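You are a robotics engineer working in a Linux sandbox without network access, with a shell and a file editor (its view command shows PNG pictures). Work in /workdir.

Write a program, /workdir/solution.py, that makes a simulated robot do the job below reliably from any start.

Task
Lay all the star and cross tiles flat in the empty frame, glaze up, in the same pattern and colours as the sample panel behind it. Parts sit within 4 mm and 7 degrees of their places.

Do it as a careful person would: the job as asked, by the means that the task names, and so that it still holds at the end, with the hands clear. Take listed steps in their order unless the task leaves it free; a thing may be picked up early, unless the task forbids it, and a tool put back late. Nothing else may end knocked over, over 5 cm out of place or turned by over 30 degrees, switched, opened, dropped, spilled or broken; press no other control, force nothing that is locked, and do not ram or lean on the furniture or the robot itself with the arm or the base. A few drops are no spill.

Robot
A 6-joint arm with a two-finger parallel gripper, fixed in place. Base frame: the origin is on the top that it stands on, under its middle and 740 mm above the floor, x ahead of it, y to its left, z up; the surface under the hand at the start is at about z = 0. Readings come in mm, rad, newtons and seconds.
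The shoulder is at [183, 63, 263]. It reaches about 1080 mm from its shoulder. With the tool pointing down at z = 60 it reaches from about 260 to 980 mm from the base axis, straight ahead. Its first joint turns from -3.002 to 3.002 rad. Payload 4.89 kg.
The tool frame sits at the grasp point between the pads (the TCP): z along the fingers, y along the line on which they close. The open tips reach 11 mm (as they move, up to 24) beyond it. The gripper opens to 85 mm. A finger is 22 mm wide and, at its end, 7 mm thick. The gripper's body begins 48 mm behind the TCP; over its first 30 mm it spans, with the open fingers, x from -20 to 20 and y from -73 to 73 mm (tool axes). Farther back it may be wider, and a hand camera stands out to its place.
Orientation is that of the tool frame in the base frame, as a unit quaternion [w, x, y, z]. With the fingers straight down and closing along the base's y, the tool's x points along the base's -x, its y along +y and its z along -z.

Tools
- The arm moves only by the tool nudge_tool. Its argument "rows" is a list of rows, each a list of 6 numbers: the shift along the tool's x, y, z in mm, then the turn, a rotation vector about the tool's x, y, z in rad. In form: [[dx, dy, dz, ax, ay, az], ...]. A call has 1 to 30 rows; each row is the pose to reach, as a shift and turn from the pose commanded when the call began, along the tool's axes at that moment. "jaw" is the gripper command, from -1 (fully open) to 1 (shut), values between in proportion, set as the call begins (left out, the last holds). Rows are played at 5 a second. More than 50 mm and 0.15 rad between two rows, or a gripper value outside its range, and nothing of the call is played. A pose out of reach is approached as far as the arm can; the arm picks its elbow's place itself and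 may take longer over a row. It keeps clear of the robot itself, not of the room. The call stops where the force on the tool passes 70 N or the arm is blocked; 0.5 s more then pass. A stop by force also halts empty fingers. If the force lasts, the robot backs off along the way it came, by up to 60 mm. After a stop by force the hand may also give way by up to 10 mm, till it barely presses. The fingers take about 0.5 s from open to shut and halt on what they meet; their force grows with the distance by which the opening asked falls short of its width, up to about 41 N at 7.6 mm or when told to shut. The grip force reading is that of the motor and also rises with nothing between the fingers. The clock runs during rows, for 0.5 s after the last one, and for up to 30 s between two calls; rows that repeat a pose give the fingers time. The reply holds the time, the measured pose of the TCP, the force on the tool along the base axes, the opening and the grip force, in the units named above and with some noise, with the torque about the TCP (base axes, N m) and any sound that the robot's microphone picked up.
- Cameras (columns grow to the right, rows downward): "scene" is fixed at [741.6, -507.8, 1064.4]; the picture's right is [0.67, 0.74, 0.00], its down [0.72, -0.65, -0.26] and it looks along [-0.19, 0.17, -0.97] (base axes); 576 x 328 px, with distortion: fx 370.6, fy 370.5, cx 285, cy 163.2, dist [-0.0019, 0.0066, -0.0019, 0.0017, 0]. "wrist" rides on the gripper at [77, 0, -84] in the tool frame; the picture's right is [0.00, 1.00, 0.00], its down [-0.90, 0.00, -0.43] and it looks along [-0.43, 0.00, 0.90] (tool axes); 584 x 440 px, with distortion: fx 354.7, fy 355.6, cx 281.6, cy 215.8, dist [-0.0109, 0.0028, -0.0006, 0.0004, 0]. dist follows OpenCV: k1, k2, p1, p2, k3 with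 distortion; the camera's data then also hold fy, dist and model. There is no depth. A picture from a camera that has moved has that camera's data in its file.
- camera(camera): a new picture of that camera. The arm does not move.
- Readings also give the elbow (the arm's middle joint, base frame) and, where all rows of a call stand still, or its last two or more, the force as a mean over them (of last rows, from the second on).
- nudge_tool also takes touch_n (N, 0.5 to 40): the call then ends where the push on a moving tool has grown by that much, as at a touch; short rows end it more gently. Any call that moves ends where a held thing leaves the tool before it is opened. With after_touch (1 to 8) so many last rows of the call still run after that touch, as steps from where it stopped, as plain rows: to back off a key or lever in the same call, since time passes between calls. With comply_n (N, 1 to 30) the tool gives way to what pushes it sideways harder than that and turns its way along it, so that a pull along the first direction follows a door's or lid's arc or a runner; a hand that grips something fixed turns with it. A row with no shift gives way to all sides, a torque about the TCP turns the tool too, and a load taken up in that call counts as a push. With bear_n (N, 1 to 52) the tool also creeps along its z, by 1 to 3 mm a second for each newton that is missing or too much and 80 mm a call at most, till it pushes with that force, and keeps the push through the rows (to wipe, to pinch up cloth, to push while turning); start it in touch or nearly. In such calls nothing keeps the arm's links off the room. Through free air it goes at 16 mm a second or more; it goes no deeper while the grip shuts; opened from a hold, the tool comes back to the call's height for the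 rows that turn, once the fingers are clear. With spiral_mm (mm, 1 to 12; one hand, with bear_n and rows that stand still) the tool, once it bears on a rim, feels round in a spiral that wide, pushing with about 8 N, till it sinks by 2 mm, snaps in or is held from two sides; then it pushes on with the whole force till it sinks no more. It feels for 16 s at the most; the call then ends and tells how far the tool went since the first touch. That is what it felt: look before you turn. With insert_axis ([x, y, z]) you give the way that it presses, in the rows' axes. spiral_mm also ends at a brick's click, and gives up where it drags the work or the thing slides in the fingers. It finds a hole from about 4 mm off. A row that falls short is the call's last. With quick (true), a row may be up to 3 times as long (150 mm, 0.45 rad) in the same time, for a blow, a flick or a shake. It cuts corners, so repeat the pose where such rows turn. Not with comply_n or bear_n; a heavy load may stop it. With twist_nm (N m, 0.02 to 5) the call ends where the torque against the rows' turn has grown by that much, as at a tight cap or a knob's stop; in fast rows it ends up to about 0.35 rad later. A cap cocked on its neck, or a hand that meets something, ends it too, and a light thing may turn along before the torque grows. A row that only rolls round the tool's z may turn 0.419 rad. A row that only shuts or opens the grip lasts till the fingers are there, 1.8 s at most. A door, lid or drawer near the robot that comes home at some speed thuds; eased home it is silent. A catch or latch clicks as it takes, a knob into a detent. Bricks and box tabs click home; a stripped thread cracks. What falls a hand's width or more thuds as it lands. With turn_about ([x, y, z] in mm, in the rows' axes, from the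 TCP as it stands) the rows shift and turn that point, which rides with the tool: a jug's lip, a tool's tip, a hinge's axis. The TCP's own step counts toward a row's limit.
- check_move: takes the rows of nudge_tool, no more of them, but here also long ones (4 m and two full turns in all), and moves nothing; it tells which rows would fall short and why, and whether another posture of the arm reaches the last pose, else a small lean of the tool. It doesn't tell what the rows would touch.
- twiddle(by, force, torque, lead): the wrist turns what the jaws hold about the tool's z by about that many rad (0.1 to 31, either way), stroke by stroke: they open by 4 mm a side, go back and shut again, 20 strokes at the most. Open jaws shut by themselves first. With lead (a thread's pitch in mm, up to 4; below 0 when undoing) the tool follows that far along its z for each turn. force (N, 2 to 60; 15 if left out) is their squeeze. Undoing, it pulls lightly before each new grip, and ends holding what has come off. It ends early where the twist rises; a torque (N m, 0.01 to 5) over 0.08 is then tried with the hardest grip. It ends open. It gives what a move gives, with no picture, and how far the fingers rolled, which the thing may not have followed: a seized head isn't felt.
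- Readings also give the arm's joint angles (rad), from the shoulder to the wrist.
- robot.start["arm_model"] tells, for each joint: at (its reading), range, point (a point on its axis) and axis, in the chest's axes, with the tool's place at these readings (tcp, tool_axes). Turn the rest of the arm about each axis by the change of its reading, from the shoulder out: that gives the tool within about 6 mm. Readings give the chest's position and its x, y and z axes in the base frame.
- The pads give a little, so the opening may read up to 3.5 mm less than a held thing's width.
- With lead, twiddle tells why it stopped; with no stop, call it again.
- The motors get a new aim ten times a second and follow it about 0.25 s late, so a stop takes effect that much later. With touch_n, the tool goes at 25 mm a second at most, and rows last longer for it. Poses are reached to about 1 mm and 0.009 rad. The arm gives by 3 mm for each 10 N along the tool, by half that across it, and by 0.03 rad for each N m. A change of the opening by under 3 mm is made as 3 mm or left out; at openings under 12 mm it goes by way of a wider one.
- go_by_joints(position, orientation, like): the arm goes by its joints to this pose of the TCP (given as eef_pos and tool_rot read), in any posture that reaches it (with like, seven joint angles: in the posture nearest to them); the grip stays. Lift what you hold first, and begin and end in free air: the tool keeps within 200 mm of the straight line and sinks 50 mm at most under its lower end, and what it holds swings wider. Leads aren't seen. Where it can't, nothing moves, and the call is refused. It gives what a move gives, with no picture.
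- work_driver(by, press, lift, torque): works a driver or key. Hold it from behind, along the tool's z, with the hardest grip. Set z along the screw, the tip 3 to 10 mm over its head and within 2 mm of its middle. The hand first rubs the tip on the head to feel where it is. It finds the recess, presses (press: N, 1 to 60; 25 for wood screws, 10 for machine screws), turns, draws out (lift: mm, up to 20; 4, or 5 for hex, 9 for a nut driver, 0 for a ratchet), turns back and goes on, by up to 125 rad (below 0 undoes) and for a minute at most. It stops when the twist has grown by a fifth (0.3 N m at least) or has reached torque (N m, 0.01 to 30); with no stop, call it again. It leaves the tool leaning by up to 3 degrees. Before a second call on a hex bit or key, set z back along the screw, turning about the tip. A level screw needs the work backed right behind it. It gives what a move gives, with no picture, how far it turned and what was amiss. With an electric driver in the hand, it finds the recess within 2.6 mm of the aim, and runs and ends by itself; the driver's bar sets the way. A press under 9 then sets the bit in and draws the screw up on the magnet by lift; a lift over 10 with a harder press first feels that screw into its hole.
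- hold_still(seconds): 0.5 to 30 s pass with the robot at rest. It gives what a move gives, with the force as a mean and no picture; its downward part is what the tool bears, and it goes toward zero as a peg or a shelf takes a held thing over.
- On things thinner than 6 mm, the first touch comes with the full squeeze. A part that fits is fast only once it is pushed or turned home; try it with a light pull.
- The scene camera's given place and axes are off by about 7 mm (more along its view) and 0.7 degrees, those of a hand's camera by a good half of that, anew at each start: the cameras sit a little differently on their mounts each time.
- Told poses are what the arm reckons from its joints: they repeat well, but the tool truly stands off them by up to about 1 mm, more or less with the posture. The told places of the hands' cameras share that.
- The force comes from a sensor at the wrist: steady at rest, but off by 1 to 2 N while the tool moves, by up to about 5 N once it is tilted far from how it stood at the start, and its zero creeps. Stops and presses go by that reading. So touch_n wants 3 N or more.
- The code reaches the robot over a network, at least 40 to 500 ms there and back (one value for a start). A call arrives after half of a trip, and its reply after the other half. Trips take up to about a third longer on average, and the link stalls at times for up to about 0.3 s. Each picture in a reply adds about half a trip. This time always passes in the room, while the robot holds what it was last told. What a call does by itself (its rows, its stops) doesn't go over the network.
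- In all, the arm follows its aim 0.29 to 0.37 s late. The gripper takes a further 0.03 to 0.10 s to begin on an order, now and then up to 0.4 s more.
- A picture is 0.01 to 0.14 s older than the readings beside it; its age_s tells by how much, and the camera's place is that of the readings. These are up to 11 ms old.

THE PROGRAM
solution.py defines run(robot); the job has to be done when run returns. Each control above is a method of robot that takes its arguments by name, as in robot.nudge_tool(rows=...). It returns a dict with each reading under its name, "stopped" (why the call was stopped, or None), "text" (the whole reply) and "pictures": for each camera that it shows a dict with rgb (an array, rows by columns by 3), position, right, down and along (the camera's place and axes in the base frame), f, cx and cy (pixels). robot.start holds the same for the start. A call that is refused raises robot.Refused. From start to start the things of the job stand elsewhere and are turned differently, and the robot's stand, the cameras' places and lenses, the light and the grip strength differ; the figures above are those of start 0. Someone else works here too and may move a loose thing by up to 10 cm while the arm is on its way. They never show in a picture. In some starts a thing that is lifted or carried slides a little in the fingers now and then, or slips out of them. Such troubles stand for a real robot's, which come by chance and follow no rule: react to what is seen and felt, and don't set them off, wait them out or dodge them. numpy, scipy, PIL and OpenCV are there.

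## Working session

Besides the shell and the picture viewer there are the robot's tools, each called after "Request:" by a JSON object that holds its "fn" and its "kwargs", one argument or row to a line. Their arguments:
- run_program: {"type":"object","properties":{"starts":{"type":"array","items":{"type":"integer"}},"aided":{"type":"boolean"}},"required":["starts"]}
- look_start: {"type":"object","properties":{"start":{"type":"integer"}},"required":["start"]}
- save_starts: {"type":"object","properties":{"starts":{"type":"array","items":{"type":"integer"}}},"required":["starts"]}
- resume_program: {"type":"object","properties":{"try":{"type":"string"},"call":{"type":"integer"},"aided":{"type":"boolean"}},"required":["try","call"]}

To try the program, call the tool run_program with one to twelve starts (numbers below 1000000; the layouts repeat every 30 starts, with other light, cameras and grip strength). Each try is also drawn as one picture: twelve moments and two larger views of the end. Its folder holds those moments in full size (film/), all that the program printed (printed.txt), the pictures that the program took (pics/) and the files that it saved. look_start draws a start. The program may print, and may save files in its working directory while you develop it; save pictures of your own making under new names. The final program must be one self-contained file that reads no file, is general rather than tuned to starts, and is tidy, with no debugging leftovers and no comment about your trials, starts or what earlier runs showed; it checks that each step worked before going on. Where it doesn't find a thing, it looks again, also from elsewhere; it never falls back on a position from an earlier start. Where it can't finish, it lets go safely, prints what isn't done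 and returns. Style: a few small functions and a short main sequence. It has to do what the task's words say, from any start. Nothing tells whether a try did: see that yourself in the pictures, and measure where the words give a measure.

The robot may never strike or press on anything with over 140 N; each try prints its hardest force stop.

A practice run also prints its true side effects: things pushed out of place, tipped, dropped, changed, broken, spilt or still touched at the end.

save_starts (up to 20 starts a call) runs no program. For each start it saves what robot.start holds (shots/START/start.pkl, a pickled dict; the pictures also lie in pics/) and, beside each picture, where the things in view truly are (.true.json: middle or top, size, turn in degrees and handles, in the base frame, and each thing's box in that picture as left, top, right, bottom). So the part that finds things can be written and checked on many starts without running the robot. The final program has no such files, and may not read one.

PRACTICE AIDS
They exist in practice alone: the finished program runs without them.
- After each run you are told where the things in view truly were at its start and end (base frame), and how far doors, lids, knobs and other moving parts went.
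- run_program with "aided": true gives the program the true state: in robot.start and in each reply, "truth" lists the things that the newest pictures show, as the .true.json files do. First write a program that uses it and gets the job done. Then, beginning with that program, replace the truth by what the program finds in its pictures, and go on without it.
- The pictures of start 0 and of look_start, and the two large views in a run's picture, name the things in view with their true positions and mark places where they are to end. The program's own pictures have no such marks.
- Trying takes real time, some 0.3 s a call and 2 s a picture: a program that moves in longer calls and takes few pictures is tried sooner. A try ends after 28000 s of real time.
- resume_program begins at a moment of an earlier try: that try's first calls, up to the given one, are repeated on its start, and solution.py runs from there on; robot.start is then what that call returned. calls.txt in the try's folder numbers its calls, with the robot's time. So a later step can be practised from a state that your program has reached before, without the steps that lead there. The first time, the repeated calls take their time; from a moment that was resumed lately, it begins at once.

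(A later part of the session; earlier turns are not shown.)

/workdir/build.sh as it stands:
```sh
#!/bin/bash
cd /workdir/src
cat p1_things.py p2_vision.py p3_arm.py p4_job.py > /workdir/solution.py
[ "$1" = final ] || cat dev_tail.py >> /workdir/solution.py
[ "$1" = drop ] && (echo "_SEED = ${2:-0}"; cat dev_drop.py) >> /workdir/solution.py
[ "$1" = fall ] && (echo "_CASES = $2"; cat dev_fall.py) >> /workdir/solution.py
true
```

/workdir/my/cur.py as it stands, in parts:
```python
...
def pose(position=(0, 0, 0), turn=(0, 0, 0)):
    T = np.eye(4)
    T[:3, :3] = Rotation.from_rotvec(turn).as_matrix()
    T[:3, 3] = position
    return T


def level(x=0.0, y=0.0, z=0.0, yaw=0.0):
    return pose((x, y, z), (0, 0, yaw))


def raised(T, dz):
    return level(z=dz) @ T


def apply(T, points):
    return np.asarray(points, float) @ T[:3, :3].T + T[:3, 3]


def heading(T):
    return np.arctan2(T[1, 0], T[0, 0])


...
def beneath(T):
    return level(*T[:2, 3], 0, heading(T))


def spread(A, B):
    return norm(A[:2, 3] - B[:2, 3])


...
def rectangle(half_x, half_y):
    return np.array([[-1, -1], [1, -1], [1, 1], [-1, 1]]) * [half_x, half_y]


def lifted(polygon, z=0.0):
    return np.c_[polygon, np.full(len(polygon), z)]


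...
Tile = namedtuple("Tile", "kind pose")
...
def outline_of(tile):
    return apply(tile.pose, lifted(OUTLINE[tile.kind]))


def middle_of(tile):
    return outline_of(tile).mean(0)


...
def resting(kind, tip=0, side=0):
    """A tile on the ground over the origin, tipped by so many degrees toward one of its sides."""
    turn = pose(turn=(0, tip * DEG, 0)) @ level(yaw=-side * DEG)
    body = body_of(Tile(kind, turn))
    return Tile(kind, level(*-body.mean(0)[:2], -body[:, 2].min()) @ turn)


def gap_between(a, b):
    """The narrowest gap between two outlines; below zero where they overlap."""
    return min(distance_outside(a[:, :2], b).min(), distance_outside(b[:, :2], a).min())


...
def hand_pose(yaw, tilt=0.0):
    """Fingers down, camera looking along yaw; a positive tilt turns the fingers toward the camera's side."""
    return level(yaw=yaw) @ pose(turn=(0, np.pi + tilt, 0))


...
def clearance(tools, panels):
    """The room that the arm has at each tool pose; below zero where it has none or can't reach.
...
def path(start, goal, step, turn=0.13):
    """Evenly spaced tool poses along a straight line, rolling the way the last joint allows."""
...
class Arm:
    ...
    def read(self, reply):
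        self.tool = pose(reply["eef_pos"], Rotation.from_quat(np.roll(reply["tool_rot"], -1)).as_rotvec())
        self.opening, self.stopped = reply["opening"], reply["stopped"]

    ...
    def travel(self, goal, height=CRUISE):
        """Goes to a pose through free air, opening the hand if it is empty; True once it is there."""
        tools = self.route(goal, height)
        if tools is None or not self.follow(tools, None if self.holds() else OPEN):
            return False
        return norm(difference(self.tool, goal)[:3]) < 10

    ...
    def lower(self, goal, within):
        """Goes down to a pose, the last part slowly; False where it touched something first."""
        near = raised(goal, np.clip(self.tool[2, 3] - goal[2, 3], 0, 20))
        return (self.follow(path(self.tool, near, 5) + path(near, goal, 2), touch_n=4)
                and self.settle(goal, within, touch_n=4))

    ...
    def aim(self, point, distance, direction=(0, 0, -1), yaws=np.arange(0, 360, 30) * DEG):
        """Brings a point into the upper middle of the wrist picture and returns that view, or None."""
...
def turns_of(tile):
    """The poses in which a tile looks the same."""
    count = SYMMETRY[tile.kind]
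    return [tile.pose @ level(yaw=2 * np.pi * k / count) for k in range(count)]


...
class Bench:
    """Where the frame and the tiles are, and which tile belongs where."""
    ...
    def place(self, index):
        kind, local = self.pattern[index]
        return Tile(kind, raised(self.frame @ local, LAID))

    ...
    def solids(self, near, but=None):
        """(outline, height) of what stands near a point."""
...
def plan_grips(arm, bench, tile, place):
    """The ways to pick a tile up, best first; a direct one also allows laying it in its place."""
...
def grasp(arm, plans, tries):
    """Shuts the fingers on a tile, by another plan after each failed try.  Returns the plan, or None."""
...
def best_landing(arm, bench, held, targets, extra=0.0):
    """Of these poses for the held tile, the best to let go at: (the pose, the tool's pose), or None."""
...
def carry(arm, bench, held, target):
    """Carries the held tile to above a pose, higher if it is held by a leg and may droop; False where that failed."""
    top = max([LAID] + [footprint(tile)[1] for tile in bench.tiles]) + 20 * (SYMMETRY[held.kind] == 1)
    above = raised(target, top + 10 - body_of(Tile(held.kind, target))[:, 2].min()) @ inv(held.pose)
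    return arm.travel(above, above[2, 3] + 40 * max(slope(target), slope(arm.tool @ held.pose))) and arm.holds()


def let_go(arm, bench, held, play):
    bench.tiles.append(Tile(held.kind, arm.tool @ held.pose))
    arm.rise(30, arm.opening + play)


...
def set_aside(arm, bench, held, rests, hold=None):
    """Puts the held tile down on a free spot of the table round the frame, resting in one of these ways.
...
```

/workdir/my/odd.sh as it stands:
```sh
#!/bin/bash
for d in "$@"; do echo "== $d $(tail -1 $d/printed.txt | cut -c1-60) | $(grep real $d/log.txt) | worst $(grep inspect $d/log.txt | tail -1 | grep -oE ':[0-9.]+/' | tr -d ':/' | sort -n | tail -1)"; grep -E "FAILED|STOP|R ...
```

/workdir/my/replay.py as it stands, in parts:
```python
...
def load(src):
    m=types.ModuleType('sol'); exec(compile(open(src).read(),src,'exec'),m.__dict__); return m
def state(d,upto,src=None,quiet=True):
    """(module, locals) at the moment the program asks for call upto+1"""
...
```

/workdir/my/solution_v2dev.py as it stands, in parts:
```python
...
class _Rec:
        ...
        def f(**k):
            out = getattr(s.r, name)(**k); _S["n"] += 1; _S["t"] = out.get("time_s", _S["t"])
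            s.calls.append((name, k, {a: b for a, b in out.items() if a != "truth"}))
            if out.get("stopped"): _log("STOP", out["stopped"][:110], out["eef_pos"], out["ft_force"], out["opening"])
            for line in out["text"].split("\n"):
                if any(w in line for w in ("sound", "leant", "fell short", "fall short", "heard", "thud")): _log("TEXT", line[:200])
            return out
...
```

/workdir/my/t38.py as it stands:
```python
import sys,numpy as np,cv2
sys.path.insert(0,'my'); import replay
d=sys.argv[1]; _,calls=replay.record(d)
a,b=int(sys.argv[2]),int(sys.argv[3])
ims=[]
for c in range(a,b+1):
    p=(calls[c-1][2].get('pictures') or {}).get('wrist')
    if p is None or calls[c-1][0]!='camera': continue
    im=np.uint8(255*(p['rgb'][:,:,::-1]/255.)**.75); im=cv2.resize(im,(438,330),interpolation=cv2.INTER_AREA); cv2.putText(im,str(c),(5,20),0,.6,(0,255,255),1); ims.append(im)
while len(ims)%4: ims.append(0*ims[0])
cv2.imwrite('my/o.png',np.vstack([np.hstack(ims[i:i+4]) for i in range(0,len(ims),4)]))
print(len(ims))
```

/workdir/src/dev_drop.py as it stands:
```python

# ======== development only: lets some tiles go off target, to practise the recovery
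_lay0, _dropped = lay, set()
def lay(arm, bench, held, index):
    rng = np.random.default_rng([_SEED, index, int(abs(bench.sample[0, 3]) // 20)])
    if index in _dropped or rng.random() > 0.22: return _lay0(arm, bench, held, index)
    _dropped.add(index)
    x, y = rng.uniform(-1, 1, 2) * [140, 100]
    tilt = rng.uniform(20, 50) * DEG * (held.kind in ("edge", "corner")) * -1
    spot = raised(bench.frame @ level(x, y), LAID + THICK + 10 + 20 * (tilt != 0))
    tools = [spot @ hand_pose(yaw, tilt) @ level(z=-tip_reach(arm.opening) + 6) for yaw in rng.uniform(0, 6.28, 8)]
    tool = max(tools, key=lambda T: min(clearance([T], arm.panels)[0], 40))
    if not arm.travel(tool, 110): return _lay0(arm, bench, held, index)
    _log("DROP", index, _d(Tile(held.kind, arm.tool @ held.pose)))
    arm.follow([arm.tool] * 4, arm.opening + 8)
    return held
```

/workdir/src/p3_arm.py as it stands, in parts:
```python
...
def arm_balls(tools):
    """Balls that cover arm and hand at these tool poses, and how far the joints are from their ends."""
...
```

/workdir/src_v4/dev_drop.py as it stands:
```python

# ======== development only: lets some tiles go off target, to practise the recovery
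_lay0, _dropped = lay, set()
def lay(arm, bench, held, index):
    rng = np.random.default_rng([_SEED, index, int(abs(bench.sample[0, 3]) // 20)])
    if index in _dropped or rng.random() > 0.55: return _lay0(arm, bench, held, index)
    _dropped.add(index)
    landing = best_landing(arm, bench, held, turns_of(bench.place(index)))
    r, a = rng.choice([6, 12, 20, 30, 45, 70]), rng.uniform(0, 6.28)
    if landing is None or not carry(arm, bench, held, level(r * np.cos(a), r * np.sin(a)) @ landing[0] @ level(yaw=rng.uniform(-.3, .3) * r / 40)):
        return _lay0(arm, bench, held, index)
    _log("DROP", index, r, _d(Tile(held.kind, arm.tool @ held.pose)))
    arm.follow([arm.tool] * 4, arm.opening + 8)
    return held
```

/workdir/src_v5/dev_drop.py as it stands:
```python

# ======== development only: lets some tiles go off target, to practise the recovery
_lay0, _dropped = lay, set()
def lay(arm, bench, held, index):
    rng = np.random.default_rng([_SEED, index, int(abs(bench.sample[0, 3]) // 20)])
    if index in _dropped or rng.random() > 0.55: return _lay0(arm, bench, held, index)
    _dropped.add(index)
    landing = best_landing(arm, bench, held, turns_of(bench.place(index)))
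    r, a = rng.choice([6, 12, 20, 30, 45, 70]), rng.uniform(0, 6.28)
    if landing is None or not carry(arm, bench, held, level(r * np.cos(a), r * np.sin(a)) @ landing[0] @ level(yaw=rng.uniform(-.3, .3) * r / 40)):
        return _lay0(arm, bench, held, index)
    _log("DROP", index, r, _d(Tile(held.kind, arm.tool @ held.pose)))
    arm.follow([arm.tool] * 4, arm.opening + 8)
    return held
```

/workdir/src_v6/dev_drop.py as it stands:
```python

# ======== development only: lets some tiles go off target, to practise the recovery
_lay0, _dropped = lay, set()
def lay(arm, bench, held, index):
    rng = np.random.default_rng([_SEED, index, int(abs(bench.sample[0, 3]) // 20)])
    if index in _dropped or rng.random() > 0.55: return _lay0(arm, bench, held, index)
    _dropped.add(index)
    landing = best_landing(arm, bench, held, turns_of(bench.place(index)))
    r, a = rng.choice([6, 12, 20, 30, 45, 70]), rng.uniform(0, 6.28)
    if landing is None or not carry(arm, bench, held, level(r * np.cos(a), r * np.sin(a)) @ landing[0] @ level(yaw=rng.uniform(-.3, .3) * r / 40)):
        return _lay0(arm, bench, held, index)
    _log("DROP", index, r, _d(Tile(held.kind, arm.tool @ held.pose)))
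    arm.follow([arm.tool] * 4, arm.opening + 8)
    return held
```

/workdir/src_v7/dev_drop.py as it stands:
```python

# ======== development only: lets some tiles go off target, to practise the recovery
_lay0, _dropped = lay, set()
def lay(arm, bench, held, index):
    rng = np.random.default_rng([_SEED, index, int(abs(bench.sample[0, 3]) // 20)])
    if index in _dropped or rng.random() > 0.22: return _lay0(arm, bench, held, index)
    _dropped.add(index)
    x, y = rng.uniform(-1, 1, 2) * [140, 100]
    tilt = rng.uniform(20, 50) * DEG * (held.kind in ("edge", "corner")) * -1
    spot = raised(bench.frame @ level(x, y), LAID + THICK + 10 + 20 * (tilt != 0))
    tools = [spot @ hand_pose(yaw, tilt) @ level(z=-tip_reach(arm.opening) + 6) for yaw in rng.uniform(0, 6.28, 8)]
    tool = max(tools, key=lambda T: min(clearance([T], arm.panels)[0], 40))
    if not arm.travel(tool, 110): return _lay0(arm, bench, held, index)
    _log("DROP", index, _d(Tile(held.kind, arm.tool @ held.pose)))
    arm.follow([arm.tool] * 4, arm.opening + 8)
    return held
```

```bash
cd /workdir && cat > my/t46.py <<'E'
"""caches the state after the first survey, by layout"""
import sys,re,glob,pickle,os,numpy as np
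sys.path.insert(0,'my'); import replay
out={}
for d in sorted(glob.glob('runs/02[0128]_*'),reverse=True):
    k=int(d.split('start')[1])%30
    if k in out or not os.path.exists(d+'/log.txt'): continue
    n=int(re.search(r'\[(\d+) \d+s\] survey',open(d+'/log.txt').read()).group(1))
    m,L=replay.state(d,n); a,b=L['arm'],L['bench']
    out[k]=dict(mount=a.mount,camera=a.camera,frame=b.frame,sample=b.sample,pattern=[tuple(p) for p in b.pattern],tiles=[tuple(t) for t in b.tiles])
    print(k,d,len(b.tiles),flush=True)
pickle.dump(out,open('my/layouts.pkl','wb'))
E
cat > my/t47.py <<'E'
"""kinematic chain test on perturbed tiles"""
import sys,pickle,collections,numpy as np
sys.path.insert(0,'my'); import replay
np.set_printoptions(suppress=True,precision=0,linewidth=220)
m=replay.load('my/cur.py'); part,N,R=int(sys.argv[1]),int(sys.argv[2]),float(sys.argv[3]); rng=np.random.default_rng(part)
class A(m.Arm):
    def __init__(s): s.opening=s.asked=85
    def follow(s,tools,opening=None,**k):
        if opening is not None: s.opening=s.asked=opening
        s.tool=tools[-1]; s.low=min(s.low,m.clearance(tools,s.panels).min()); return True
    def grip(s,w=0): s.opening,s.asked=w,0
    def can_reach(s,*t): return True
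    def look(s): return True
for k,S in sorted(pickle.load(open('my/layouts.pkl','rb')).items())[part::2]:
    arm=A(); arm.panels,arm.hub,arm.mount,arm.camera=[S['sample']],S['frame'][:3,3],S['mount'],S['camera']
    b=m.Bench(S['frame']); b.sample=S['sample']; b.pattern=[m.Tile(*p) for p in S['pattern']]; tiles=[m.Tile(*t) for t in S['tiles']]
    fr=b.frame; stand=m.apply(m.beneath(b.sample),m.lifted(m.FOOT)); plate=np.c_[m.rectangle(138.5,180)+[13.5,-65],np.zeros(4)]
    res=collections.Counter(); bad=[]
    while sum(res.values())<N:
        i=rng.integers(len(tiles)); r,a=rng.uniform(0,R),rng.uniform(0,6.28); c=m.level(*m.middle_of(tiles[i])[:2])
        t=m.Tile(tiles[i].kind,m.level(r*np.cos(a),r*np.sin(a))@c@m.level(yaw=rng.uniform(0,6.28))@m.inv(c)@tiles[i].pose); b.tiles=[t]
        if any(m.gap_between(s,m.outline_of(t))<8 for s in [s for s,_ in b.solids(m.middle_of(t),t)]+[stand,plate]): continue
        idx=rng.choice([j for j,p in enumerate(b.pattern) if p.kind==t.kind]); t0=t; arm.low=99; arm.opening=arm.asked=85
        arm.tool=m.level(*fr[:2,3],85)@m.hand_pose(np.arctan2(fr[1,3],fr[0,3])+rng.uniform(-2.5,2.5)); why='loop'
        for n in range(4):
            ps=m.plan_grips(arm,b,t,b.place(idx))
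            if not ps: why='noplan'; break
            if not (any(arm.travel(m.raised(p.tool,50)) for p in ps[:4]) or arm.aim(m.middle_of(t),220)): why='nolook'; break
            p=m.grasp(arm,m.plan_grips(arm,b,t,b.place(idx)),0)
            if p is None: why='nograsp'; break
            b.tiles=[]; held=m.Tile(t.kind,m.inv(arm.tool)@t.pose)
            if p.direct:
                l=m.best_landing(arm,b,held,m.turns_of(b.place(idx)))
                if l is None: why='nolanding'; break
                if not m.carry(arm,b,held,l[0]): why='nocarry'; break
                arm.lower(l[1],.6); m.let_go(arm,b,held,8); pt=m.middle_of(b.place(idx))
                above = m.level(*(pt - 15 * arm.tool[:3, 0] - arm.tool[:3, 3])[:2], 85 - arm.tool[2, 3]) @ arm.tool
                why=f'ok{n}' if arm.travel(above) or arm.aim(pt,220) else 'noback'; break
            m.set_aside(arm,b,held,[m.resting(t.kind).pose])
            if m.spread(b.tiles[-1].pose,t.pose)<3: why='notmoved'; break
            t=m.Tile(t.kind,m.level(*b.tiles[-1].pose[:2,3],14,m.heading(b.tiles[-1].pose))); b.tiles=[t]
        if why[:2]=='ok' and arm.low<2: why='tight'
        res[why]+=1
        if why[:2]!='ok': bad.append(f"{why}:{t0.kind}{m.middle_of(t0)[:2]}r{np.linalg.norm(m.middle_of(t0)[:2]):.0f}f{m.apply(m.inv(fr),m.middle_of(t0))[:2]}"+(f"{arm.low:.0f}" if why=='tight' else ''))
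    print(k,dict(res),' '.join(bad[:7]),flush=True)
E
python my/t46.py 2>&1 | tail -22 | tr '\n' ';'; export OMP_NUM_THREADS=1; (timeout 450 python my/t47.py 0 80 25 > my/o0.txt 2>&1 & timeout 450 python my/t47.py 1 80 25 > my/o1.txt 2>&1; wait); echo; cat my/o0.txt my/o1.txt | cut -c1-330
```

```text
12 runs/028_start72 18;11 runs/028_start71 18;10 runs/028_start70 18;9 runs/028_start69 18;7 runs/028_start67 18;6 runs/028_start66 18;5 runs/028_start65 18;4 runs/028_start64 18;3 runs/028_start63 18;2 runs/028_start62 18;1 runs/028_start61 18;0 runs/028_start60 18;19 runs/022_start49 18;18 runs/022_start48 18;15 runs/022_start45 18;14 runs/022_start44 18;8 runs/022_start38 18;17 runs/020_start47 18;16 runs/020_start46 18;13 runs/020_start43 18;
0 {'ok1': 14, 'ok0': 66} 
2 {'ok0': 59, 'ok1': 21} 
4 {'ok0': 57, 'ok1': 23} 
6 {'ok0': 68, 'ok1': 12} 
8 {'ok0': 66, 'ok1': 14} 
10 {'ok0': 74, 'ok1': 6} 
12 {'ok0': 56, 'ok1': 24} 
14 {'ok0': 73, 'ok1': 7} 
16 {'ok0': 71, 'ok1': 9} 
18 {'ok0': 73, 'ok1': 7} 
1 {'ok0': 71, 'ok1': 8, 'tight': 1} tight:corner[734. -70.]r738f[ 42. 197.]-2
3 {'ok0': 68, 'ok1': 12} 
5 {'ok1': 18, 'ok0': 62} 
7 {'ok0': 60, 'ok1': 20} 
9 {'ok0': 71, 'ok1': 9} 
11 {'ok0': 75, 'tight': 2, 'ok1': 3} tight:corner[ 687. -108.]r695f[ 32. 140.]-1 tight:corner[693. -86.]r698f[ 21. 159.]-1
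13 {'ok0': 62, 'ok1': 18} 
15 {'ok0': 67, 'ok1': 13} 
17 {'ok0': 64, 'ok1': 16} 
19 {'ok0': 68, 'ok1': 12} 
```

```bash
cd /workdir && python - <<'E'
s=open('my/t47.py').read()
s=s.replace("s.tool=tools[-1]; s.low=min(s.low,m.clearance(tools,s.panels).min()); return True",
"""c=m.clearance(tools,s.panels)
        if c.min()<min(s.low,2):
            import traceback; T=tools[c.argmin()]; s.where='/'.join(f.name for f in traceback.extract_stack()[1:-1])+f"{T[:3,3]}sp{m.arm_balls(T[None])[2][0]:.0f}own{m.clearance([T],[])[0]:.0f}"
        s.tool=tools[-1]; s.low=min(s.low,c.min()); return True""")
s=s.replace('f"{arm.low:.0f}"','f"{arm.low:.0f} {arm.where}"')
open('my/t47.py','w').write(s)
E
export OMP_NUM_THREADS=1; (timeout 560 python my/t47.py 0 120 100 > my/o0.txt 2>&1 & timeout 560 python my/t47.py 1 120 100 > my/o1.txt 2>&1; wait); cat my/o0.txt my/o1.txt | cut -c1-420
```

```text
0 {'ok1': 22, 'ok0': 98} 
2 {'ok0': 89, 'ok1': 30, 'noplan': 1} noplan:edge[ 459. -949.]r1055f[398. 211.]
4 {'ok0': 93, 'ok1': 27} 
6 {'ok1': 15, 'ok0': 105} 
8 {'ok0': 99, 'ok1': 18, 'noplan': 3} noplan:corner[449. 425.]r618f[-34. 215.] noplan:edge[672. 529.]r856f[187. 325.] noplan:edge[674. 532.]r858f[188. 328.]
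10 {'ok0': 108, 'ok1': 12} 
12 {'ok0': 99, 'ok1': 21} 
14 {'ok1': 20, 'ok0': 99, 'noplan': 1} noplan:corner[434. 434.]r614f[-100.  216.]
16 {'ok0': 86, 'ok1': 32, 'noplan': 2} noplan:edge[1048. -139.]r1058f[325. 364.] noplan:edge[1070. -158.]r1081f[353. 365.]
18 {'ok0': 105, 'ok1': 14, 'noplan': 1} noplan:edge[ 305. 1006.]r1052f[396. 249.]
1 {'ok0': 99, 'ok1': 15, 'tight': 3, 'noplan': 3} tight:corner[686. -56.]r688f[ -3. 174.]-2 travel[ 677. -198.   85.]sp-2own-2 tight:corner[ 780. -131.]r791f[117. 185.]-2 travel[ 677. -198.   85.]sp-2own-2 noplan:corner[757. -69.]r761f[ 57. 214.] tight:corner[722. -71.]r726f[ 34. 188.]-2 travel[ 677. -198.   85.]sp-2own-2 noplan:corner[ 794. -125.]r803f[123. 199.] noplan:corner[666.   2.]r666f[-57. 201.]
3 {'ok0': 92, 'ok1': 28} 
5 {'ok0': 102, 'ok1': 17, 'noplan': 1} noplan:edge[406. 975.]r1056f[447. 133.]
7 {'ok0': 99, 'ok1': 21} 
9 {'ok0': 92, 'ok1': 27, 'noplan': 1} noplan:edge[ 121. 1016.]r1023f[273. 364.]
11 {'ok0': 103, 'ok1': 15, 'noplan': 1, 'tight': 1} noplan:corner[742. -65.]r745f[ 42. 209.] tight:corner[600.  14.]r600f[-115.  165.]-1 travel[ 675. -201.   85.]sp-1own-1
13 {'ok1': 29, 'ok0': 90, 'noplan': 1} noplan:edge[239. 988.]r1016f[340. 261.]
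15 {'ok0': 91, 'ok1': 29} 
17 {'ok0': 102, 'ok1': 18} 
19 {'ok0': 91, 'ok1': 29} 
```

```bash
cd /workdir && ./build.sh
```

```text
(no output)
```

Request:
{"fn": "run_program", "kwargs": {
  "starts": [72,73,74,75,76,77,78,79,98,102]
}}

```text
start 72: the program ran to its end; ended at 539 s after 319 calls; force stops 0; side effects: none; picture: runs/029_start72/film.png
truly, at the start (base frame, mm): tile frame middle [356.0, 524.0, 13.0], turned 95.0 degrees; corner tile middle [146.0, 428.0, 7.0], turned -57.0 degrees; corner tile middle [167.0, 489.0, 7.0], turned 96.0 degrees; corner tile middle [174.0, 567.0, 7.0], turned -146.0 degrees; corner tile middle [209.0, 671.0, 7.0], turned 77.0 degrees; edge tile middle [291.0, 747.0, 7.0], turned -57.0 degrees; edge tile middle [207.0, 764.0, 7.0], turned 87.0 degrees; edge tile middle [145.0, 713.0, 7.0], turned 99.0 degrees; edge tile middle [362.0, 858.0, 7.0], turned 84.0 degrees; edge tile middle [243.0, 888.0, 7.0], turned 113.0 degrees; edge tile middle [10.0, 754.0, 7.0], turned 79.0 degrees; white star tile middle [294.0, 188.0, 7.0], turned 99.0 degrees; yellow star tile middle [435.0, 308.0, 7.0], turned 99.0 degrees; blue star tile middle [164.0, 320.0, 7.0], turned 113.0 degrees; blue star tile middle [415.0, 165.0, 7.0], turned 63.0 degrees; yellow star tile middle [145.0, 169.0, 7.0], turned 118.0 degrees
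truly, at the end (base frame, mm): tile frame middle [356.0, 524.0, 13.0], turned 95.0 degrees; corner tile middle [288.0, 618.0, 23.0], turned -86.0 degrees; corner tile middle [408.0, 629.0, 23.0], turned -175.0 degrees; corner tile middle [306.0, 418.0, 23.0], turned 5.0 degrees; corner tile middle [425.0, 428.0, 23.0], turned 95.0 degrees; edge tile middle [365.0, 424.0, 23.0], turned 5.0 degrees; edge tile middle [301.0, 478.0, 23.0], turned -85.0 degrees; edge tile middle [419.0, 489.0, 23.0], turned 95.0 degrees; edge tile middle [413.0, 568.0, 23.0], turned 95.0 degrees; edge tile middle [293.0, 558.0, 23.0], turned -85.0 degrees; edge tile middle [347.0, 623.0, 23.0], turned -175.0 degrees; white star tile middle [404.0, 447.0, 23.0], turned 140.0 degrees; yellow star tile middle [318.0, 521.0, 23.0], turned 140.0 degrees; blue star tile middle [389.0, 607.0, 23.0], turned 95.0 degrees; blue star tile middle [323.0, 439.0, 23.0], turned 95.0 degrees; yellow star tile middle [396.0, 527.0, 23.0], turned 140.0 degrees
All tiles lie in the frame as in the sample.

start 73: the program ran to its end; ended at 551 s after 323 calls; force stops 0; side effects: none; picture: runs/029_start73/film.png
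truly, at the start (base frame, mm): tile frame middle [193.0, 563.0, 13.0], turned 47.0 degrees; corner tile middle [-7.0, 654.0, 7.0], turned 36.0 degrees; corner tile middle [70.0, 640.0, 7.0], turned -66.0 degrees; corner tile middle [95.0, 706.0, 7.0], turned 32.0 degrees; corner tile middle [122.0, 768.0, 7.0], turned 69.0 degrees; edge tile middle [329.0, 724.0, 7.0], turned 46.0 degrees; edge tile middle [266.0, 783.0, 7.0], turned 24.0 degrees; edge tile middle [203.0, 864.0, 7.0], turned 69.0 degrees; edge tile middle [447.0, 814.0, 7.0], turned 62.0 degrees; edge tile middle [402.0, 872.0, 7.0], turned 54.0 degrees; edge tile middle [314.0, 943.0, 7.0], turned 42.0 degrees; white star tile middle [-75.0, 356.0, 7.0], turned 58.0 degrees; yellow star tile middle [95.0, 349.0, 7.0], turned 19.0 degrees; blue star tile middle [-97.0, 554.0, 7.0], turned 86.0 degrees; blue star tile middle [85.0, 205.0, 7.0], turned 50.0 degrees; yellow star tile middle [-177.0, 449.0, 7.0], turned 42.0 degrees
truly, at the end (base frame, mm): tile frame middle [193.0, 563.0, 13.0], turned 47.0 degrees; corner tile middle [218.0, 678.0, 23.0], turned -133.0 degrees; corner tile middle [307.0, 595.0, 23.0], turned 137.0 degrees; corner tile middle [169.0, 450.0, 23.0], turned 46.0 degrees; corner tile middle [81.0, 532.0, 23.0], turned -44.0 degrees; edge tile middle [125.0, 490.0, 23.0], turned -43.0 degrees; edge tile middle [210.0, 493.0, 23.0], turned 47.0 degrees; edge tile middle [265.0, 552.0, 23.0], turned 47.0 degrees; edge tile middle [122.0, 575.0, 23.0], turned -134.0 degrees; edge tile middle [177.0, 634.0, 23.0], turned -133.0 degrees; edge tile middle [263.0, 636.0, 23.0], turned 135.0 degrees; white star tile middle [169.0, 478.0, 23.0], turned 47.0 degrees; yellow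 star tile middle [165.0, 590.0, 23.0], turned 2.0 degrees; blue star tile middle [278.0, 594.0, 23.0], turned 46.0 degrees; blue star tile middle [111.0, 532.0, 23.0], turned 92.0 degrees; yellow star tile middle [223.0, 536.0, 23.0], turned 1.0 degrees
All tiles lie in the frame as in the sample.

start 74: the program ran to its end; ended at 468 s after 313 calls; force stops 0; side effects: none; picture: runs/029_start74/film.png
truly, at the start (base frame, mm): tile frame middle [536.0, 219.0, 13.0], turned 1.0 degrees; corner tile middle [408.0, 383.0, 7.0], turned -64.0 degrees; corner tile middle [493.0, 373.0, 7.0], turned 22.0 degrees; corner tile middle [570.0, 399.0, 7.0], turned 17.0 degrees; corner tile middle [658.0, 399.0, 7.0], turned 7.0 degrees; edge tile middle [734.0, 267.0, 7.0], turned -5.0 degrees; edge tile middle [730.0, 337.0, 7.0], turned 0.0 degrees; edge tile middle [758.0, 413.0, 7.0], turned 21.0 degrees; edge tile middle [891.0, 255.0, 7.0], turned -2.0 degrees; edge tile middle [860.0, 331.0, 7.0], turned 159.0 degrees; edge tile middle [868.0, 414.0, 7.0], turned -18.0 degrees; white star tile middle [206.0, 259.0, 7.0], turned -11.0 degrees; yellow star tile middle [317.0, 129.0, 7.0], turned -18.0 degrees; blue star tile middle [315.0, 370.0, 7.0], turned 17.0 degrees; blue star tile middle [197.0, 149.0, 7.0], turned 4.0 degrees; yellow star tile middle [279.0, 481.0, 7.0], turned 22.0 degrees
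truly, at the end (base frame, mm): tile frame middle [536.0, 219.0, 13.0], turned 1.0 degrees; corner tile middle [636.0, 280.0, 23.0], turned -178.0 degrees; corner tile middle [638.0, 159.0, 23.0], turned 91.0 degrees; corner tile middle [436.0, 156.0, 23.0], turned 1.0 degrees; corner tile middle [434.0, 278.0, 23.0], turned -90.0 degrees; edge tile middle [436.0, 217.0, 23.0], turned -90.0 degrees; edge tile middle [497.0, 157.0, 23.0], turned 1.0 degrees; edge tile middle [577.0, 158.0, 23.0], turned 1.0 degrees; edge tile middle [495.0, 279.0, 23.0], turned -179.0 degrees; edge tile middle [576.0, 279.0, 23.0], turned -179.0 degrees; edge tile middle [635.0, 221.0, 23.0], turned 91.0 degrees; white star tile middle [456.0, 178.0, 23.0], turned -44.0 degrees; yellow star tile middle [535.0, 257.0, 23.0], turned 1.0 degrees; blue star tile middle [616.0, 180.0, 23.0], turned 1.0 degrees; blue star tile middle [455.0, 257.0, 23.0], turned 46.0 degrees; yellow star tile middle [537.0, 178.0, 23.0], turned -44.0 degrees
All tiles lie in the frame as in the sample.

start 75: the program ran to its end; ended at 542 s after 333 calls; force stops 0; side effects: none; picture: runs/029_start75/film.png
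truly, at the start (base frame, mm): tile frame middle [305.0, 528.0, 13.0], turned 93.0 degrees; corner tile middle [156.0, 403.0, 7.0], turned 104.0 degrees; corner tile middle [158.0, 487.0, 7.0], turned 98.0 degrees; corner tile middle [154.0, 570.0, 7.0], turned 107.0 degrees; corner tile middle [136.0, 677.0, 7.0], turned 98.0 degrees; edge tile middle [354.0, 757.0, 7.0], turned 96.0 degrees; edge tile middle [288.0, 727.0, 7.0], turned 90.0 degrees; edge tile middle [197.0, 742.0, 7.0], turned 85.0 degrees; edge tile middle [297.0, 905.0, 7.0], turned 91.0 degrees; edge tile middle [216.0, 849.0, 7.0], turned 74.0 degrees; edge tile middle [54.0, 794.0, 7.0], turned 72.0 degrees; white star tile middle [294.0, 187.0, 7.0], turned 90.0 degrees; yellow star tile middle [503.0, 362.0, 7.0], turned 81.0 degrees; blue star tile middle [425.0, 170.0, 7.0], turned 66.0 degrees; yellow star tile middle [191.0, 164.0, 7.0], turned 106.0 degrees; white star tile middle [308.0, 283.0, 7.0], turned 93.0 degrees
truly, at the end (base frame, mm): tile frame middle [305.0, 528.0, 13.0], turned 93.0 degrees; corner tile middle [240.0, 624.0, 23.0], turned -86.0 degrees; corner tile middle [360.0, 631.0, 23.0], turned -178.0 degrees; corner tile middle [372.0, 432.0, 23.0], turned 92.0 degrees; corner tile middle [251.0, 425.0, 23.0], turned 3.0 degrees; edge tile middle [249.0, 484.0, 23.0], turned -87.0 degrees; edge tile middle [311.0, 429.0, 23.0], turned 3.0 degrees; edge tile middle [368.0, 492.0, 23.0], turned 93.0 degrees; edge tile middle [299.0, 628.0, 23.0], turned -176.0 degrees; edge tile middle [363.0, 572.0, 23.0], turned 93.0 degrees; edge tile middle [244.0, 564.0, 23.0], turned -86.0 degrees; white star tile middle [349.0, 451.0, 23.0], turned 138.0 degrees;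 yellow star tile middle [267.0, 526.0, 23.0], turned 93.0 degrees; blue star tile middle [341.0, 609.0, 23.0], turned 93.0 degrees; blue star tile middle [272.0, 447.0, 23.0], turned 93.0 degrees; yellow star tile middle [346.0, 530.0, 23.0], turned 139.0 degrees
All tiles lie in the frame as in the sample.

start 76: the program ran to its end; ended at 638 s after 395 calls; force stops 0; side effects: none; picture: runs/029_start76/film.png
truly, at the start (base frame, mm): tile frame middle [562.0, -176.0, 13.0], turned -44.0 degrees; corner tile middle [595.0, 15.0, 7.0], turned -42.0 degrees; corner tile middle [638.0, -52.0, 7.0], turned -46.0 degrees; corner tile middle [717.0, -101.0, 7.0], turned -25.0 degrees; corner tile middle [767.0, -139.0, 7.0], turned -62.0 degrees; edge tile middle [757.0, -307.0, 7.0], turned -40.0 degrees; edge tile middle [808.0, -265.0, 7.0], turned -35.0 degrees; edge tile middle [846.0, -188.0, 7.0], turned -33.0 degrees; edge tile middle [835.0, -421.0, 7.0], turned -18.0 degrees; edge tile middle [887.0, -341.0, 7.0], turned -60.0 degrees; edge tile middle [974.0, -156.0, 7.0], turned -74.0 degrees; yellow star tile middle [287.0, -170.0, 7.0], turned -72.0 degrees; blue star tile middle [547.0, 79.0, 7.0], turned -39.0 degrees; blue star tile middle [252.0, -44.0, 7.0], turned -58.0 degrees; white star tile middle [444.0, -1.0, 7.0], turned -28.0 degrees; cross tile middle [674.0, -375.0, 7.0], turned 168.0 degrees
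truly, at the end (base frame, mm): tile frame middle [562.0, -176.0, 13.0], turned -44.0 degrees; corner tile middle [675.0, -203.0, 23.0], turned 137.0 degrees; corner tile middle [593.0, -289.0, 23.0], turned 47.0 degrees; corner tile middle [447.0, -149.0, 23.0], turned -43.0 degrees; corner tile middle [743.0, -73.0, 7.0], turned -67.0 degrees; edge tile middle [490.0, -106.0, 23.0], turned -134.0 degrees; edge tile middle [491.0, -191.0, 23.0], turned -44.0 degrees; edge tile middle [549.0, -246.0, 23.0], turned -44.0 degrees; edge tile middle [631.0, -161.0, 23.0], turned 136.0 degrees; edge tile middle [575.0, -105.0, 23.0], turned 136.0 degrees; edge tile middle [634.0, -246.0, 23.0], turned 45.0 degrees; white star tile middle [476.0, -149.0, 23.0], turned -89.0 degrees; yellow star tile middle [589.0, -148.0, 23.0], turned -44.0 degrees; blue star tile middle [591.0, -259.0, 23.0], turned -89.0 degrees; blue star tile middle [532.0, -92.0, 23.0], turned -44.0 degrees; yellow star tile middle [534.0, -205.0, 23.0], turned -89.0 degrees
Not done: these tiles aren't in their places: corner

start 77: the program ran to its end; ended at 712 s after 343 calls; force stops 0; side effects: none; picture: runs/029_start77/film.png
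truly, at the start (base frame, mm): tile frame middle [536.0, -261.0, 13.0], turned 0.0 degrees; corner tile middle [410.0, -64.0, 7.0], turned 4.0 degrees; corner tile middle [499.0, -44.0, 7.0], turned 153.0 degrees; corner tile middle [568.0, -55.0, 7.0], turned 8.0 degrees; corner tile middle [566.0, -126.0, 7.0], turned 4.0 degrees; edge tile middle [751.0, -217.0, 7.0], turned 28.0 degrees; edge tile middle [731.0, -114.0, 7.0], turned -6.0 degrees; edge tile middle [723.0, -13.0, 7.0], turned 23.0 degrees; edge tile middle [877.0, -187.0, 7.0], turned 10.0 degrees; edge tile middle [891.0, -119.0, 7.0], turned 1.0 degrees; edge tile middle [905.0, -49.0, 7.0], turned -14.0 degrees; white star tile middle [207.0, -187.0, 7.0], turned -3.0 degrees; yellow star tile middle [323.0, -387.0, 7.0], turned -14.0 degrees; blue star tile middle [314.0, -49.0, 7.0], turned 9.0 degrees; blue star tile middle [177.0, -330.0, 7.0], turned 1.0 degrees; white star tile middle [316.0, -236.0, 7.0], turned 5.0 degrees
truly, at the end (base frame, mm): tile frame middle [536.0, -261.0, 13.0], turned 0.0 degrees; corner tile middle [437.0, -200.0, 23.0], turned -92.0 degrees; corner tile middle [636.0, -201.0, 23.0], turned 179.0 degrees; corner tile middle [637.0, -322.0, 23.0], turned 90.0 degrees; corner tile middle [436.0, -321.0, 23.0], turned 0.0 degrees; edge tile middle [436.0, -261.0, 23.0], turned -90.0 degrees; edge tile middle [496.0, -320.0, 23.0], turned 0.0 degrees; edge tile middle [577.0, -321.0, 23.0], turned -1.0 degrees; edge tile middle [496.0, -200.0, 23.0], turned 180.0 degrees; edge tile middle [576.0, -200.0, 23.0], turned 180.0 degrees; edge tile middle [637.0, -260.0, 23.0], turned 90.0 degrees; white star tile middle [456.0, -299.0, 23.0], turned 0.0 degrees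; yellow star tile middle [536.0, -219.0, 23.0], turned 0.0 degrees; blue star tile middle [617.0, -300.0, 23.0], turned 0.0 degrees; blue star tile middle [457.0, -221.0, 23.0], turned 45.0 degrees; yellow star tile middle [536.0, -299.0, 23.0], turned 0.0 degrees
All tiles lie in the frame as in the sample.

start 78: the program ran to its end; ended at 534 s after 344 calls; force stops 0; side effects: none; picture: runs/029_start78/film.png
truly, at the start (base frame, mm): tile frame middle [192.0, 553.0, 13.0], turned 44.0 degrees; corner tile middle [-2.0, 588.0, 7.0], turned 71.0 degrees; corner tile middle [27.0, 655.0, 7.0], turned 49.0 degrees; corner tile middle [107.0, 684.0, 7.0], turned -108.0 degrees; corner tile middle [152.0, 752.0, 7.0], turned -15.0 degrees; edge tile middle [301.0, 748.0, 7.0], turned 39.0 degrees; edge tile middle [248.0, 783.0, 7.0], turned 44.0 degrees; edge tile middle [166.0, 892.0, 7.0], turned 37.0 degrees; edge tile middle [434.0, 806.0, 7.0], turned -147.0 degrees; edge tile middle [352.0, 834.0, 7.0], turned 28.0 degrees; edge tile middle [283.0, 945.0, 7.0], turned -125.0 degrees; white star tile middle [-74.0, 364.0, 7.0], turned 53.0 degrees; yellow star tile middle [87.0, 353.0, 7.0], turned 26.0 degrees; blue star tile middle [-75.0, 527.0, 7.0], turned 67.0 degrees; blue star tile middle [11.0, 277.0, 7.0], turned 53.0 degrees; yellow star tile middle [-200.0, 432.0, 7.0], turned 29.0 degrees
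truly, at the end (base frame, mm): tile frame middle [192.0, 553.0, 13.0], turned 44.0 degrees; corner tile middle [222.0, 666.0, 23.0], turned -136.0 degrees; corner tile middle [305.0, 580.0, 23.0], turned 135.0 degrees; corner tile middle [161.0, 440.0, 23.0], turned 43.0 degrees; corner tile middle [77.0, 528.0, 23.0], turned -46.0 degrees; edge tile middle [120.0, 485.0, 23.0], turned -46.0 degrees; edge tile middle [203.0, 483.0, 23.0], turned 44.0 degrees; edge tile middle [261.0, 538.0, 23.0], turned 44.0 degrees; edge tile middle [179.0, 624.0, 23.0], turned -136.0 degrees; edge tile middle [121.0, 569.0, 23.0], turned -136.0 degrees; edge tile middle [263.0, 622.0, 23.0], turned 135.0 degrees; white star tile middle [161.0, 469.0, 23.0], turned 44.0 degrees; yellow star tile middle [164.0, 582.0, 23.0], turned 44.0 degrees; blue star tile middle [276.0, 580.0, 23.0], turned 44.0 degrees; blue star tile middle [106.0, 527.0, 23.0], turned 44.0 degrees; yellow star tile middle [218.0, 525.0, 23.0], turned -1.0 degrees
All tiles lie in the frame as in the sample.

start 79: the program ran to its end; ended at 638 s after 365 calls; force stops 0; side effects: none; picture: runs/029_start79/film.png
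truly, at the start (base frame, mm): tile frame middle [248.0, -488.0, 13.0], turned -91.0 degrees; corner tile middle [457.0, -363.0, 7.0], turned -88.0 degrees; corner tile middle [399.0, -424.0, 7.0], turned 178.0 degrees; corner tile middle [469.0, -478.0, 7.0], turned -87.0 degrees; corner tile middle [402.0, -591.0, 7.0], turned 72.0 degrees; edge tile middle [298.0, -709.0, 7.0], turned -87.0 degrees; edge tile middle [373.0, -708.0, 7.0], turned -106.0 degrees; edge tile middle [506.0, -694.0, 7.0], turned -94.0 degrees; edge tile middle [293.0, -855.0, 7.0], turned -87.0 degrees; edge tile middle [381.0, -836.0, 7.0], turned -105.0 degrees; edge tile middle [462.0, -846.0, 7.0], turned -90.0 degrees; white star tile middle [301.0, -142.0, 7.0], turned -88.0 degrees; yellow star tile middle [144.0, -267.0, 7.0], turned -92.0 degrees; blue star tile middle [431.0, -269.0, 7.0], turned -87.0 degrees; blue star tile middle [183.0, -160.0, 7.0], turned -99.0 degrees; yellow star tile middle [429.0, -153.0, 7.0], turned -80.0 degrees
truly, at the end (base frame, mm): tile frame middle [248.0, -488.0, 13.0], turned -91.0 degrees; corner tile middle [306.0, -590.0, 23.0], turned 89.0 degrees; corner tile middle [187.0, -588.0, 23.0], turned -1.0 degrees; corner tile middle [191.0, -387.0, 23.0], turned -91.0 degrees; corner tile middle [310.0, -388.0, 23.0], turned 179.0 degrees; edge tile middle [250.0, -389.0, 23.0], turned 179.0 degrees; edge tile middle [189.0, -447.0, 23.0], turned -91.0 degrees; edge tile middle [188.0, -528.0, 23.0], turned -90.0 degrees; edge tile middle [308.0, -529.0, 23.0], turned 89.0 degrees; edge tile middle [309.0, -449.0, 23.0], turned 89.0 degrees; edge tile middle [247.0, -588.0, 23.0], turned 1.0 degrees; white star tile middle [211.0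, -408.0, 23.0], turned -135.0 degrees; yellow star tile middle [209.0, -489.0, 23.0], turned -91.0 degrees; blue star tile middle [209.0, -567.0, 23.0], turned -135.0 degrees; blue star tile middle [290.0, -409.0, 23.0], turned -91.0 degrees; yellow star tile middle [288.0, -490.0, 23.0], turned -135.0 degrees
All tiles lie in the frame as in the sample.

start 98: the program ran to its end; ended at 621 s after 327 calls; force stops 0; side effects: none; picture: runs/029_start98/film.png
truly, at the start (base frame, mm): tile frame middle [478.0, 210.0, 13.0], turned -1.0 degrees; corner tile middle [345.0, 407.0, 7.0], turned 26.0 degrees; corner tile middle [424.0, 395.0, 7.0], turned 47.0 degrees; corner tile middle [523.0, 377.0, 7.0], turned -64.0 degrees; corner tile middle [593.0, 357.0, 7.0], turned -6.0 degrees; edge tile middle [698.0, 264.0, 7.0], turned 10.0 degrees; edge tile middle [680.0, 341.0, 7.0], turned 1.0 degrees; edge tile middle [668.0, 437.0, 7.0], turned 40.0 degrees; edge tile middle [840.0, 233.0, 7.0], turned 2.0 degrees; edge tile middle [805.0, 311.0, 7.0], turned -17.0 degrees; edge tile middle [824.0, 445.0, 7.0], turned -23.0 degrees; white star tile middle [110.0, 259.0, 7.0], turned 2.0 degrees; yellow star tile middle [344.0, 32.0, 7.0], turned 1.0 degrees; blue star tile middle [263.0, 366.0, 7.0], turned 0.0 degrees; blue star tile middle [234.0, 118.0, 7.0], turned 29.0 degrees; yellow star tile middle [155.0, 465.0, 7.0], turned 3.0 degrees
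truly, at the end (base frame, mm): tile frame middle [478.0, 210.0, 13.0], turned -1.0 degrees; corner tile middle [580.0, 267.0, 23.0], turned 178.0 degrees; corner tile middle [578.0, 147.0, 23.0], turned 88.0 degrees; corner tile middle [379.0, 273.0, 23.0], turned -89.0 degrees; corner tile middle [376.0, 152.0, 23.0], turned -1.0 degrees; edge tile middle [378.0, 213.0, 23.0], turned -92.0 degrees; edge tile middle [438.0, 151.0, 23.0], turned -2.0 degrees; edge tile middle [517.0, 148.0, 23.0], turned -1.0 degrees; edge tile middle [520.0, 269.0, 23.0], turned 178.0 degrees; edge tile middle [440.0, 270.0, 23.0], turned 178.0 degrees; edge tile middle [577.0, 207.0, 23.0], turned 88.0 degrees; white star tile middle [398.0, 173.0, 23.0], turned -47.0 degrees; yellow star tile middle [480.0, 251.0, 23.0], turned 43.0 degrees; blue star tile middle [400.0, 252.0, 23.0], turned -1.0 degrees; blue star tile middle [556.0, 168.0, 23.0], turned 43.0 degrees; yellow star tile middle [478.0, 170.0, 23.0], turned -46.0 degrees
All tiles lie in the frame as in the sample.

start 102: the program ran to its end; ended at 580 s after 325 calls; force stops 0; side effects: none; picture: runs/029_start102/film.png
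truly, at the start (base frame, mm): tile frame middle [356.0, 524.0, 13.0], turned 95.0 degrees; corner tile middle [146.0, 428.0, 7.0], turned -57.0 degrees; corner tile middle [167.0, 489.0, 7.0], turned 96.0 degrees; corner tile middle [174.0, 567.0, 7.0], turned -146.0 degrees; corner tile middle [209.0, 671.0, 7.0], turned 77.0 degrees; edge tile middle [291.0, 747.0, 7.0], turned -57.0 degrees; edge tile middle [207.0, 764.0, 7.0], turned 87.0 degrees; edge tile middle [145.0, 713.0, 7.0], turned 99.0 degrees; edge tile middle [362.0, 858.0, 7.0], turned 84.0 degrees; edge tile middle [243.0, 888.0, 7.0], turned 113.0 degrees; edge tile middle [10.0, 754.0, 7.0], turned 79.0 degrees; white star tile middle [294.0, 188.0, 7.0], turned 99.0 degrees; yellow star tile middle [435.0, 308.0, 7.0], turned 99.0 degrees; blue star tile middle [164.0, 320.0, 7.0], turned 113.0 degrees; blue star tile middle [415.0, 165.0, 7.0], turned 63.0 degrees; yellow star tile middle [145.0, 169.0, 7.0], turned 118.0 degrees
truly, at the end (base frame, mm): tile frame middle [356.0, 524.0, 13.0], turned 95.0 degrees; corner tile middle [289.0, 619.0, 23.0], turned -84.0 degrees; corner tile middle [407.0, 629.0, 23.0], turned -174.0 degrees; corner tile middle [305.0, 418.0, 23.0], turned 5.0 degrees; corner tile middle [425.0, 429.0, 23.0], turned 94.0 degrees; edge tile middle [365.0, 424.0, 23.0], turned 5.0 degrees; edge tile middle [300.0, 479.0, 23.0], turned -85.0 degrees; edge tile middle [420.0, 490.0, 23.0], turned 95.0 degrees; edge tile middle [413.0, 569.0, 23.0], turned 96.0 degrees; edge tile middle [294.0, 558.0, 23.0], turned -85.0 degrees; edge tile middle [348.0, 623.0, 23.0], turned -175.0 degrees; white star tile middle [403.0, 448.0, 23.0], turned 140.0 degrees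; yellow star tile middle [317.0, 521.0, 23.0], turned 140.0 degrees; blue star tile middle [389.0, 608.0, 23.0], turned 95.0 degrees; blue star tile middle [324.0, 440.0, 23.0], turned 95.0 degrees; yellow star tile middle [397.0, 528.0, 23.0], turned 140.0 degrees
All tiles lie in the frame as in the sample.
```

```bash
cd /workdir; W=130 my/odd.sh runs/029_*
```

```text
== runs/029_start102 All tiles lie in the frame as in the sample. | [325 580s] real 688 cpu 23 | worst 1.6
== runs/029_start72 All tiles lie in the frame as in the sample. | [319 539s] real 653 cpu 22 | worst 1.3
== runs/029_start73 All tiles lie in the frame as in the sample. | [323 550s] real 671 cpu 22 | worst 2.1
[288 501s] STOP row 5: the held thing left the tool [112.4, 319.3, 60.3] [-0.7, 1.5, -0.4] 63.3
[291 504s] LOOK_FOR [112.2 319.5  60.3] {'blue': 1} -> {} ['blue@[108.6 315.7  14. ] y14.2 s0.0']
== runs/029_start74 All tiles lie in the frame as in the sample. | [313 468s] real 590 cpu 22 | worst 1.7
== runs/029_start75 All tiles lie in the frame as in the sample. | [333 542s] real 667 cpu 23 | worst 1.9
[25 44s] STOP row 11: touch [152.7, 555.4, 37.3] [0.1, 0.3, 0.6] 22.0
[27 47s]   grasp FAILED [152.4 555.2  87.1]
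[29 49s] CLOSE corner@[177.7 556.3  14. ] y106.9 s0.0 -> None
[178 298s] STOP row 10: touch [248.0, 564.2, 46.7] [0.0, 0.5, 0.1] 21.2
== runs/029_start76 Not done: these tiles aren't in their places: corner | [395 638s] real 772 cpu 30 | worst 1.9
[52 92s] CLOSE corner@[ 741.6 -131.4   14. ] y-61.7 s0.0 -> None
[54 94s] CLOSE corner@[722.3 -76.1  14. ] y-65.8 s0.0 -> corner@[718.3 -63.7  14. ] y-67.2 s0.0
[54 94s]   grasp FAILED [741.3 -74.8  78.1]
[54 94s]   NEIGHBOUR of corner@[718.3 -63.7  14. ] y-67.2 s0.0 corner@[718.3 -63.7  14. ] y-67.2 s0.0
[74 130s]   grasp FAILED [746.3 -51.9 139.5]
[74 130s]   NEIGHBOUR of corner@[718.7 -63.   14. ] y-67.4 s0.0 corner@[ 702.8 -202.5   30. ] y136.7 s0.0
[76 131s]   grasp FAILED [748.  -52.8 140.8]
[76 131s]   NEIGHBOUR of corner@[718.6 -63.   14. ] y-67.3 s0.0 corner@[ 702.8 -202.5   30. ] y136.7 s0.0
[279 462s]   grasp FAILED [ 759.  -107.6  135.7]
[279 462s]   NEIGHBOUR of corner@[718.5 -63.3  14. ] y-67.3 s0.0 edge@[ 648.5 -260.3   30. ] y45.2 s0.0
[389 632s]   grasp FAILED [ 760.3 -107.8  134.8]
[389 632s]   NEIGHBOUR of corner@[718.6 -63.2  14. ] y-67.4 s0.0 yellow@[ 534.2 -205.3   30. ] y-43.9 s0.0
[391 634s]   grasp FAILED [ 761.1 -108.   134.8]
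[391 634s]   NEIGHBOUR of corner@[718.5 -63.4  14. ] y-67.2 s0.0 yellow@[ 534.2 -205.3   30. ] y-43.9 s0.0
== runs/029_start77 All tiles lie in the frame as in the sample. | [343 711s] real 806 cpu 26 | worst 1.8
[23 54s] CLOSE corner@[ 549.7 -146.6   14. ] y4.2 s0.0 -> None
[25 58s] CLOSE corner@[ 602.5 -120.7   14. ] y-2.4 s0.0 -> None
== runs/029_start78 All tiles lie in the frame as in the sample. | [344 533s] real 668 cpu 24 | worst 1.4
== runs/029_start79 All tiles lie in the frame as in the sample. | [365 638s] real 744 cpu 26 | worst 1.6
[178 323s] STOP row 1: touch [302.7, -449.2, 47.7] [0.5, -0.1, 0.1] 21.1
[240 432s] STOP row 10: touch [247.7, -584.2, 49.2] [-0.3, 1.2, -0.6] 21.7
== runs/029_start98 All tiles lie in the frame as in the sample. | [327 621s] real 701 cpu 24 | worst 1.4
```

```bash
cd /workdir && python my/t38.py runs/029_start76 53 54; grep -E "sample|calib" runs/029_start76/log.txt; python - <<'E'
import cv2,glob
f=sorted(glob.glob('/workdir/runs/029_start76/film/*'))
print(f[-3:])
a=cv2.imread('/workdir/my/o.png'); b=cv2.imread(f[-3]); print(a.shape,b.shape)
E
```

```text
4
[8 14s] calib [-1.2  1.2  6.1  1.9 -1.7  0.7] [ 562.4 -176.2    0. ] 136.01 1.0 4
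[11 21s] sample [ 13.6 306.4 132.9  62.1  -0.6  -0.8] ['white', 'yellow', 'blue', 'blue', 'yellow', 'white']
['/workdir/runs/029_start76/film/09_440s.png', '/workdir/runs/029_start76/film/10_605s.png', '/workdir/runs/029_start76/film/11_638s.png']
(330, 1752, 3) (400, 640, 3)
```

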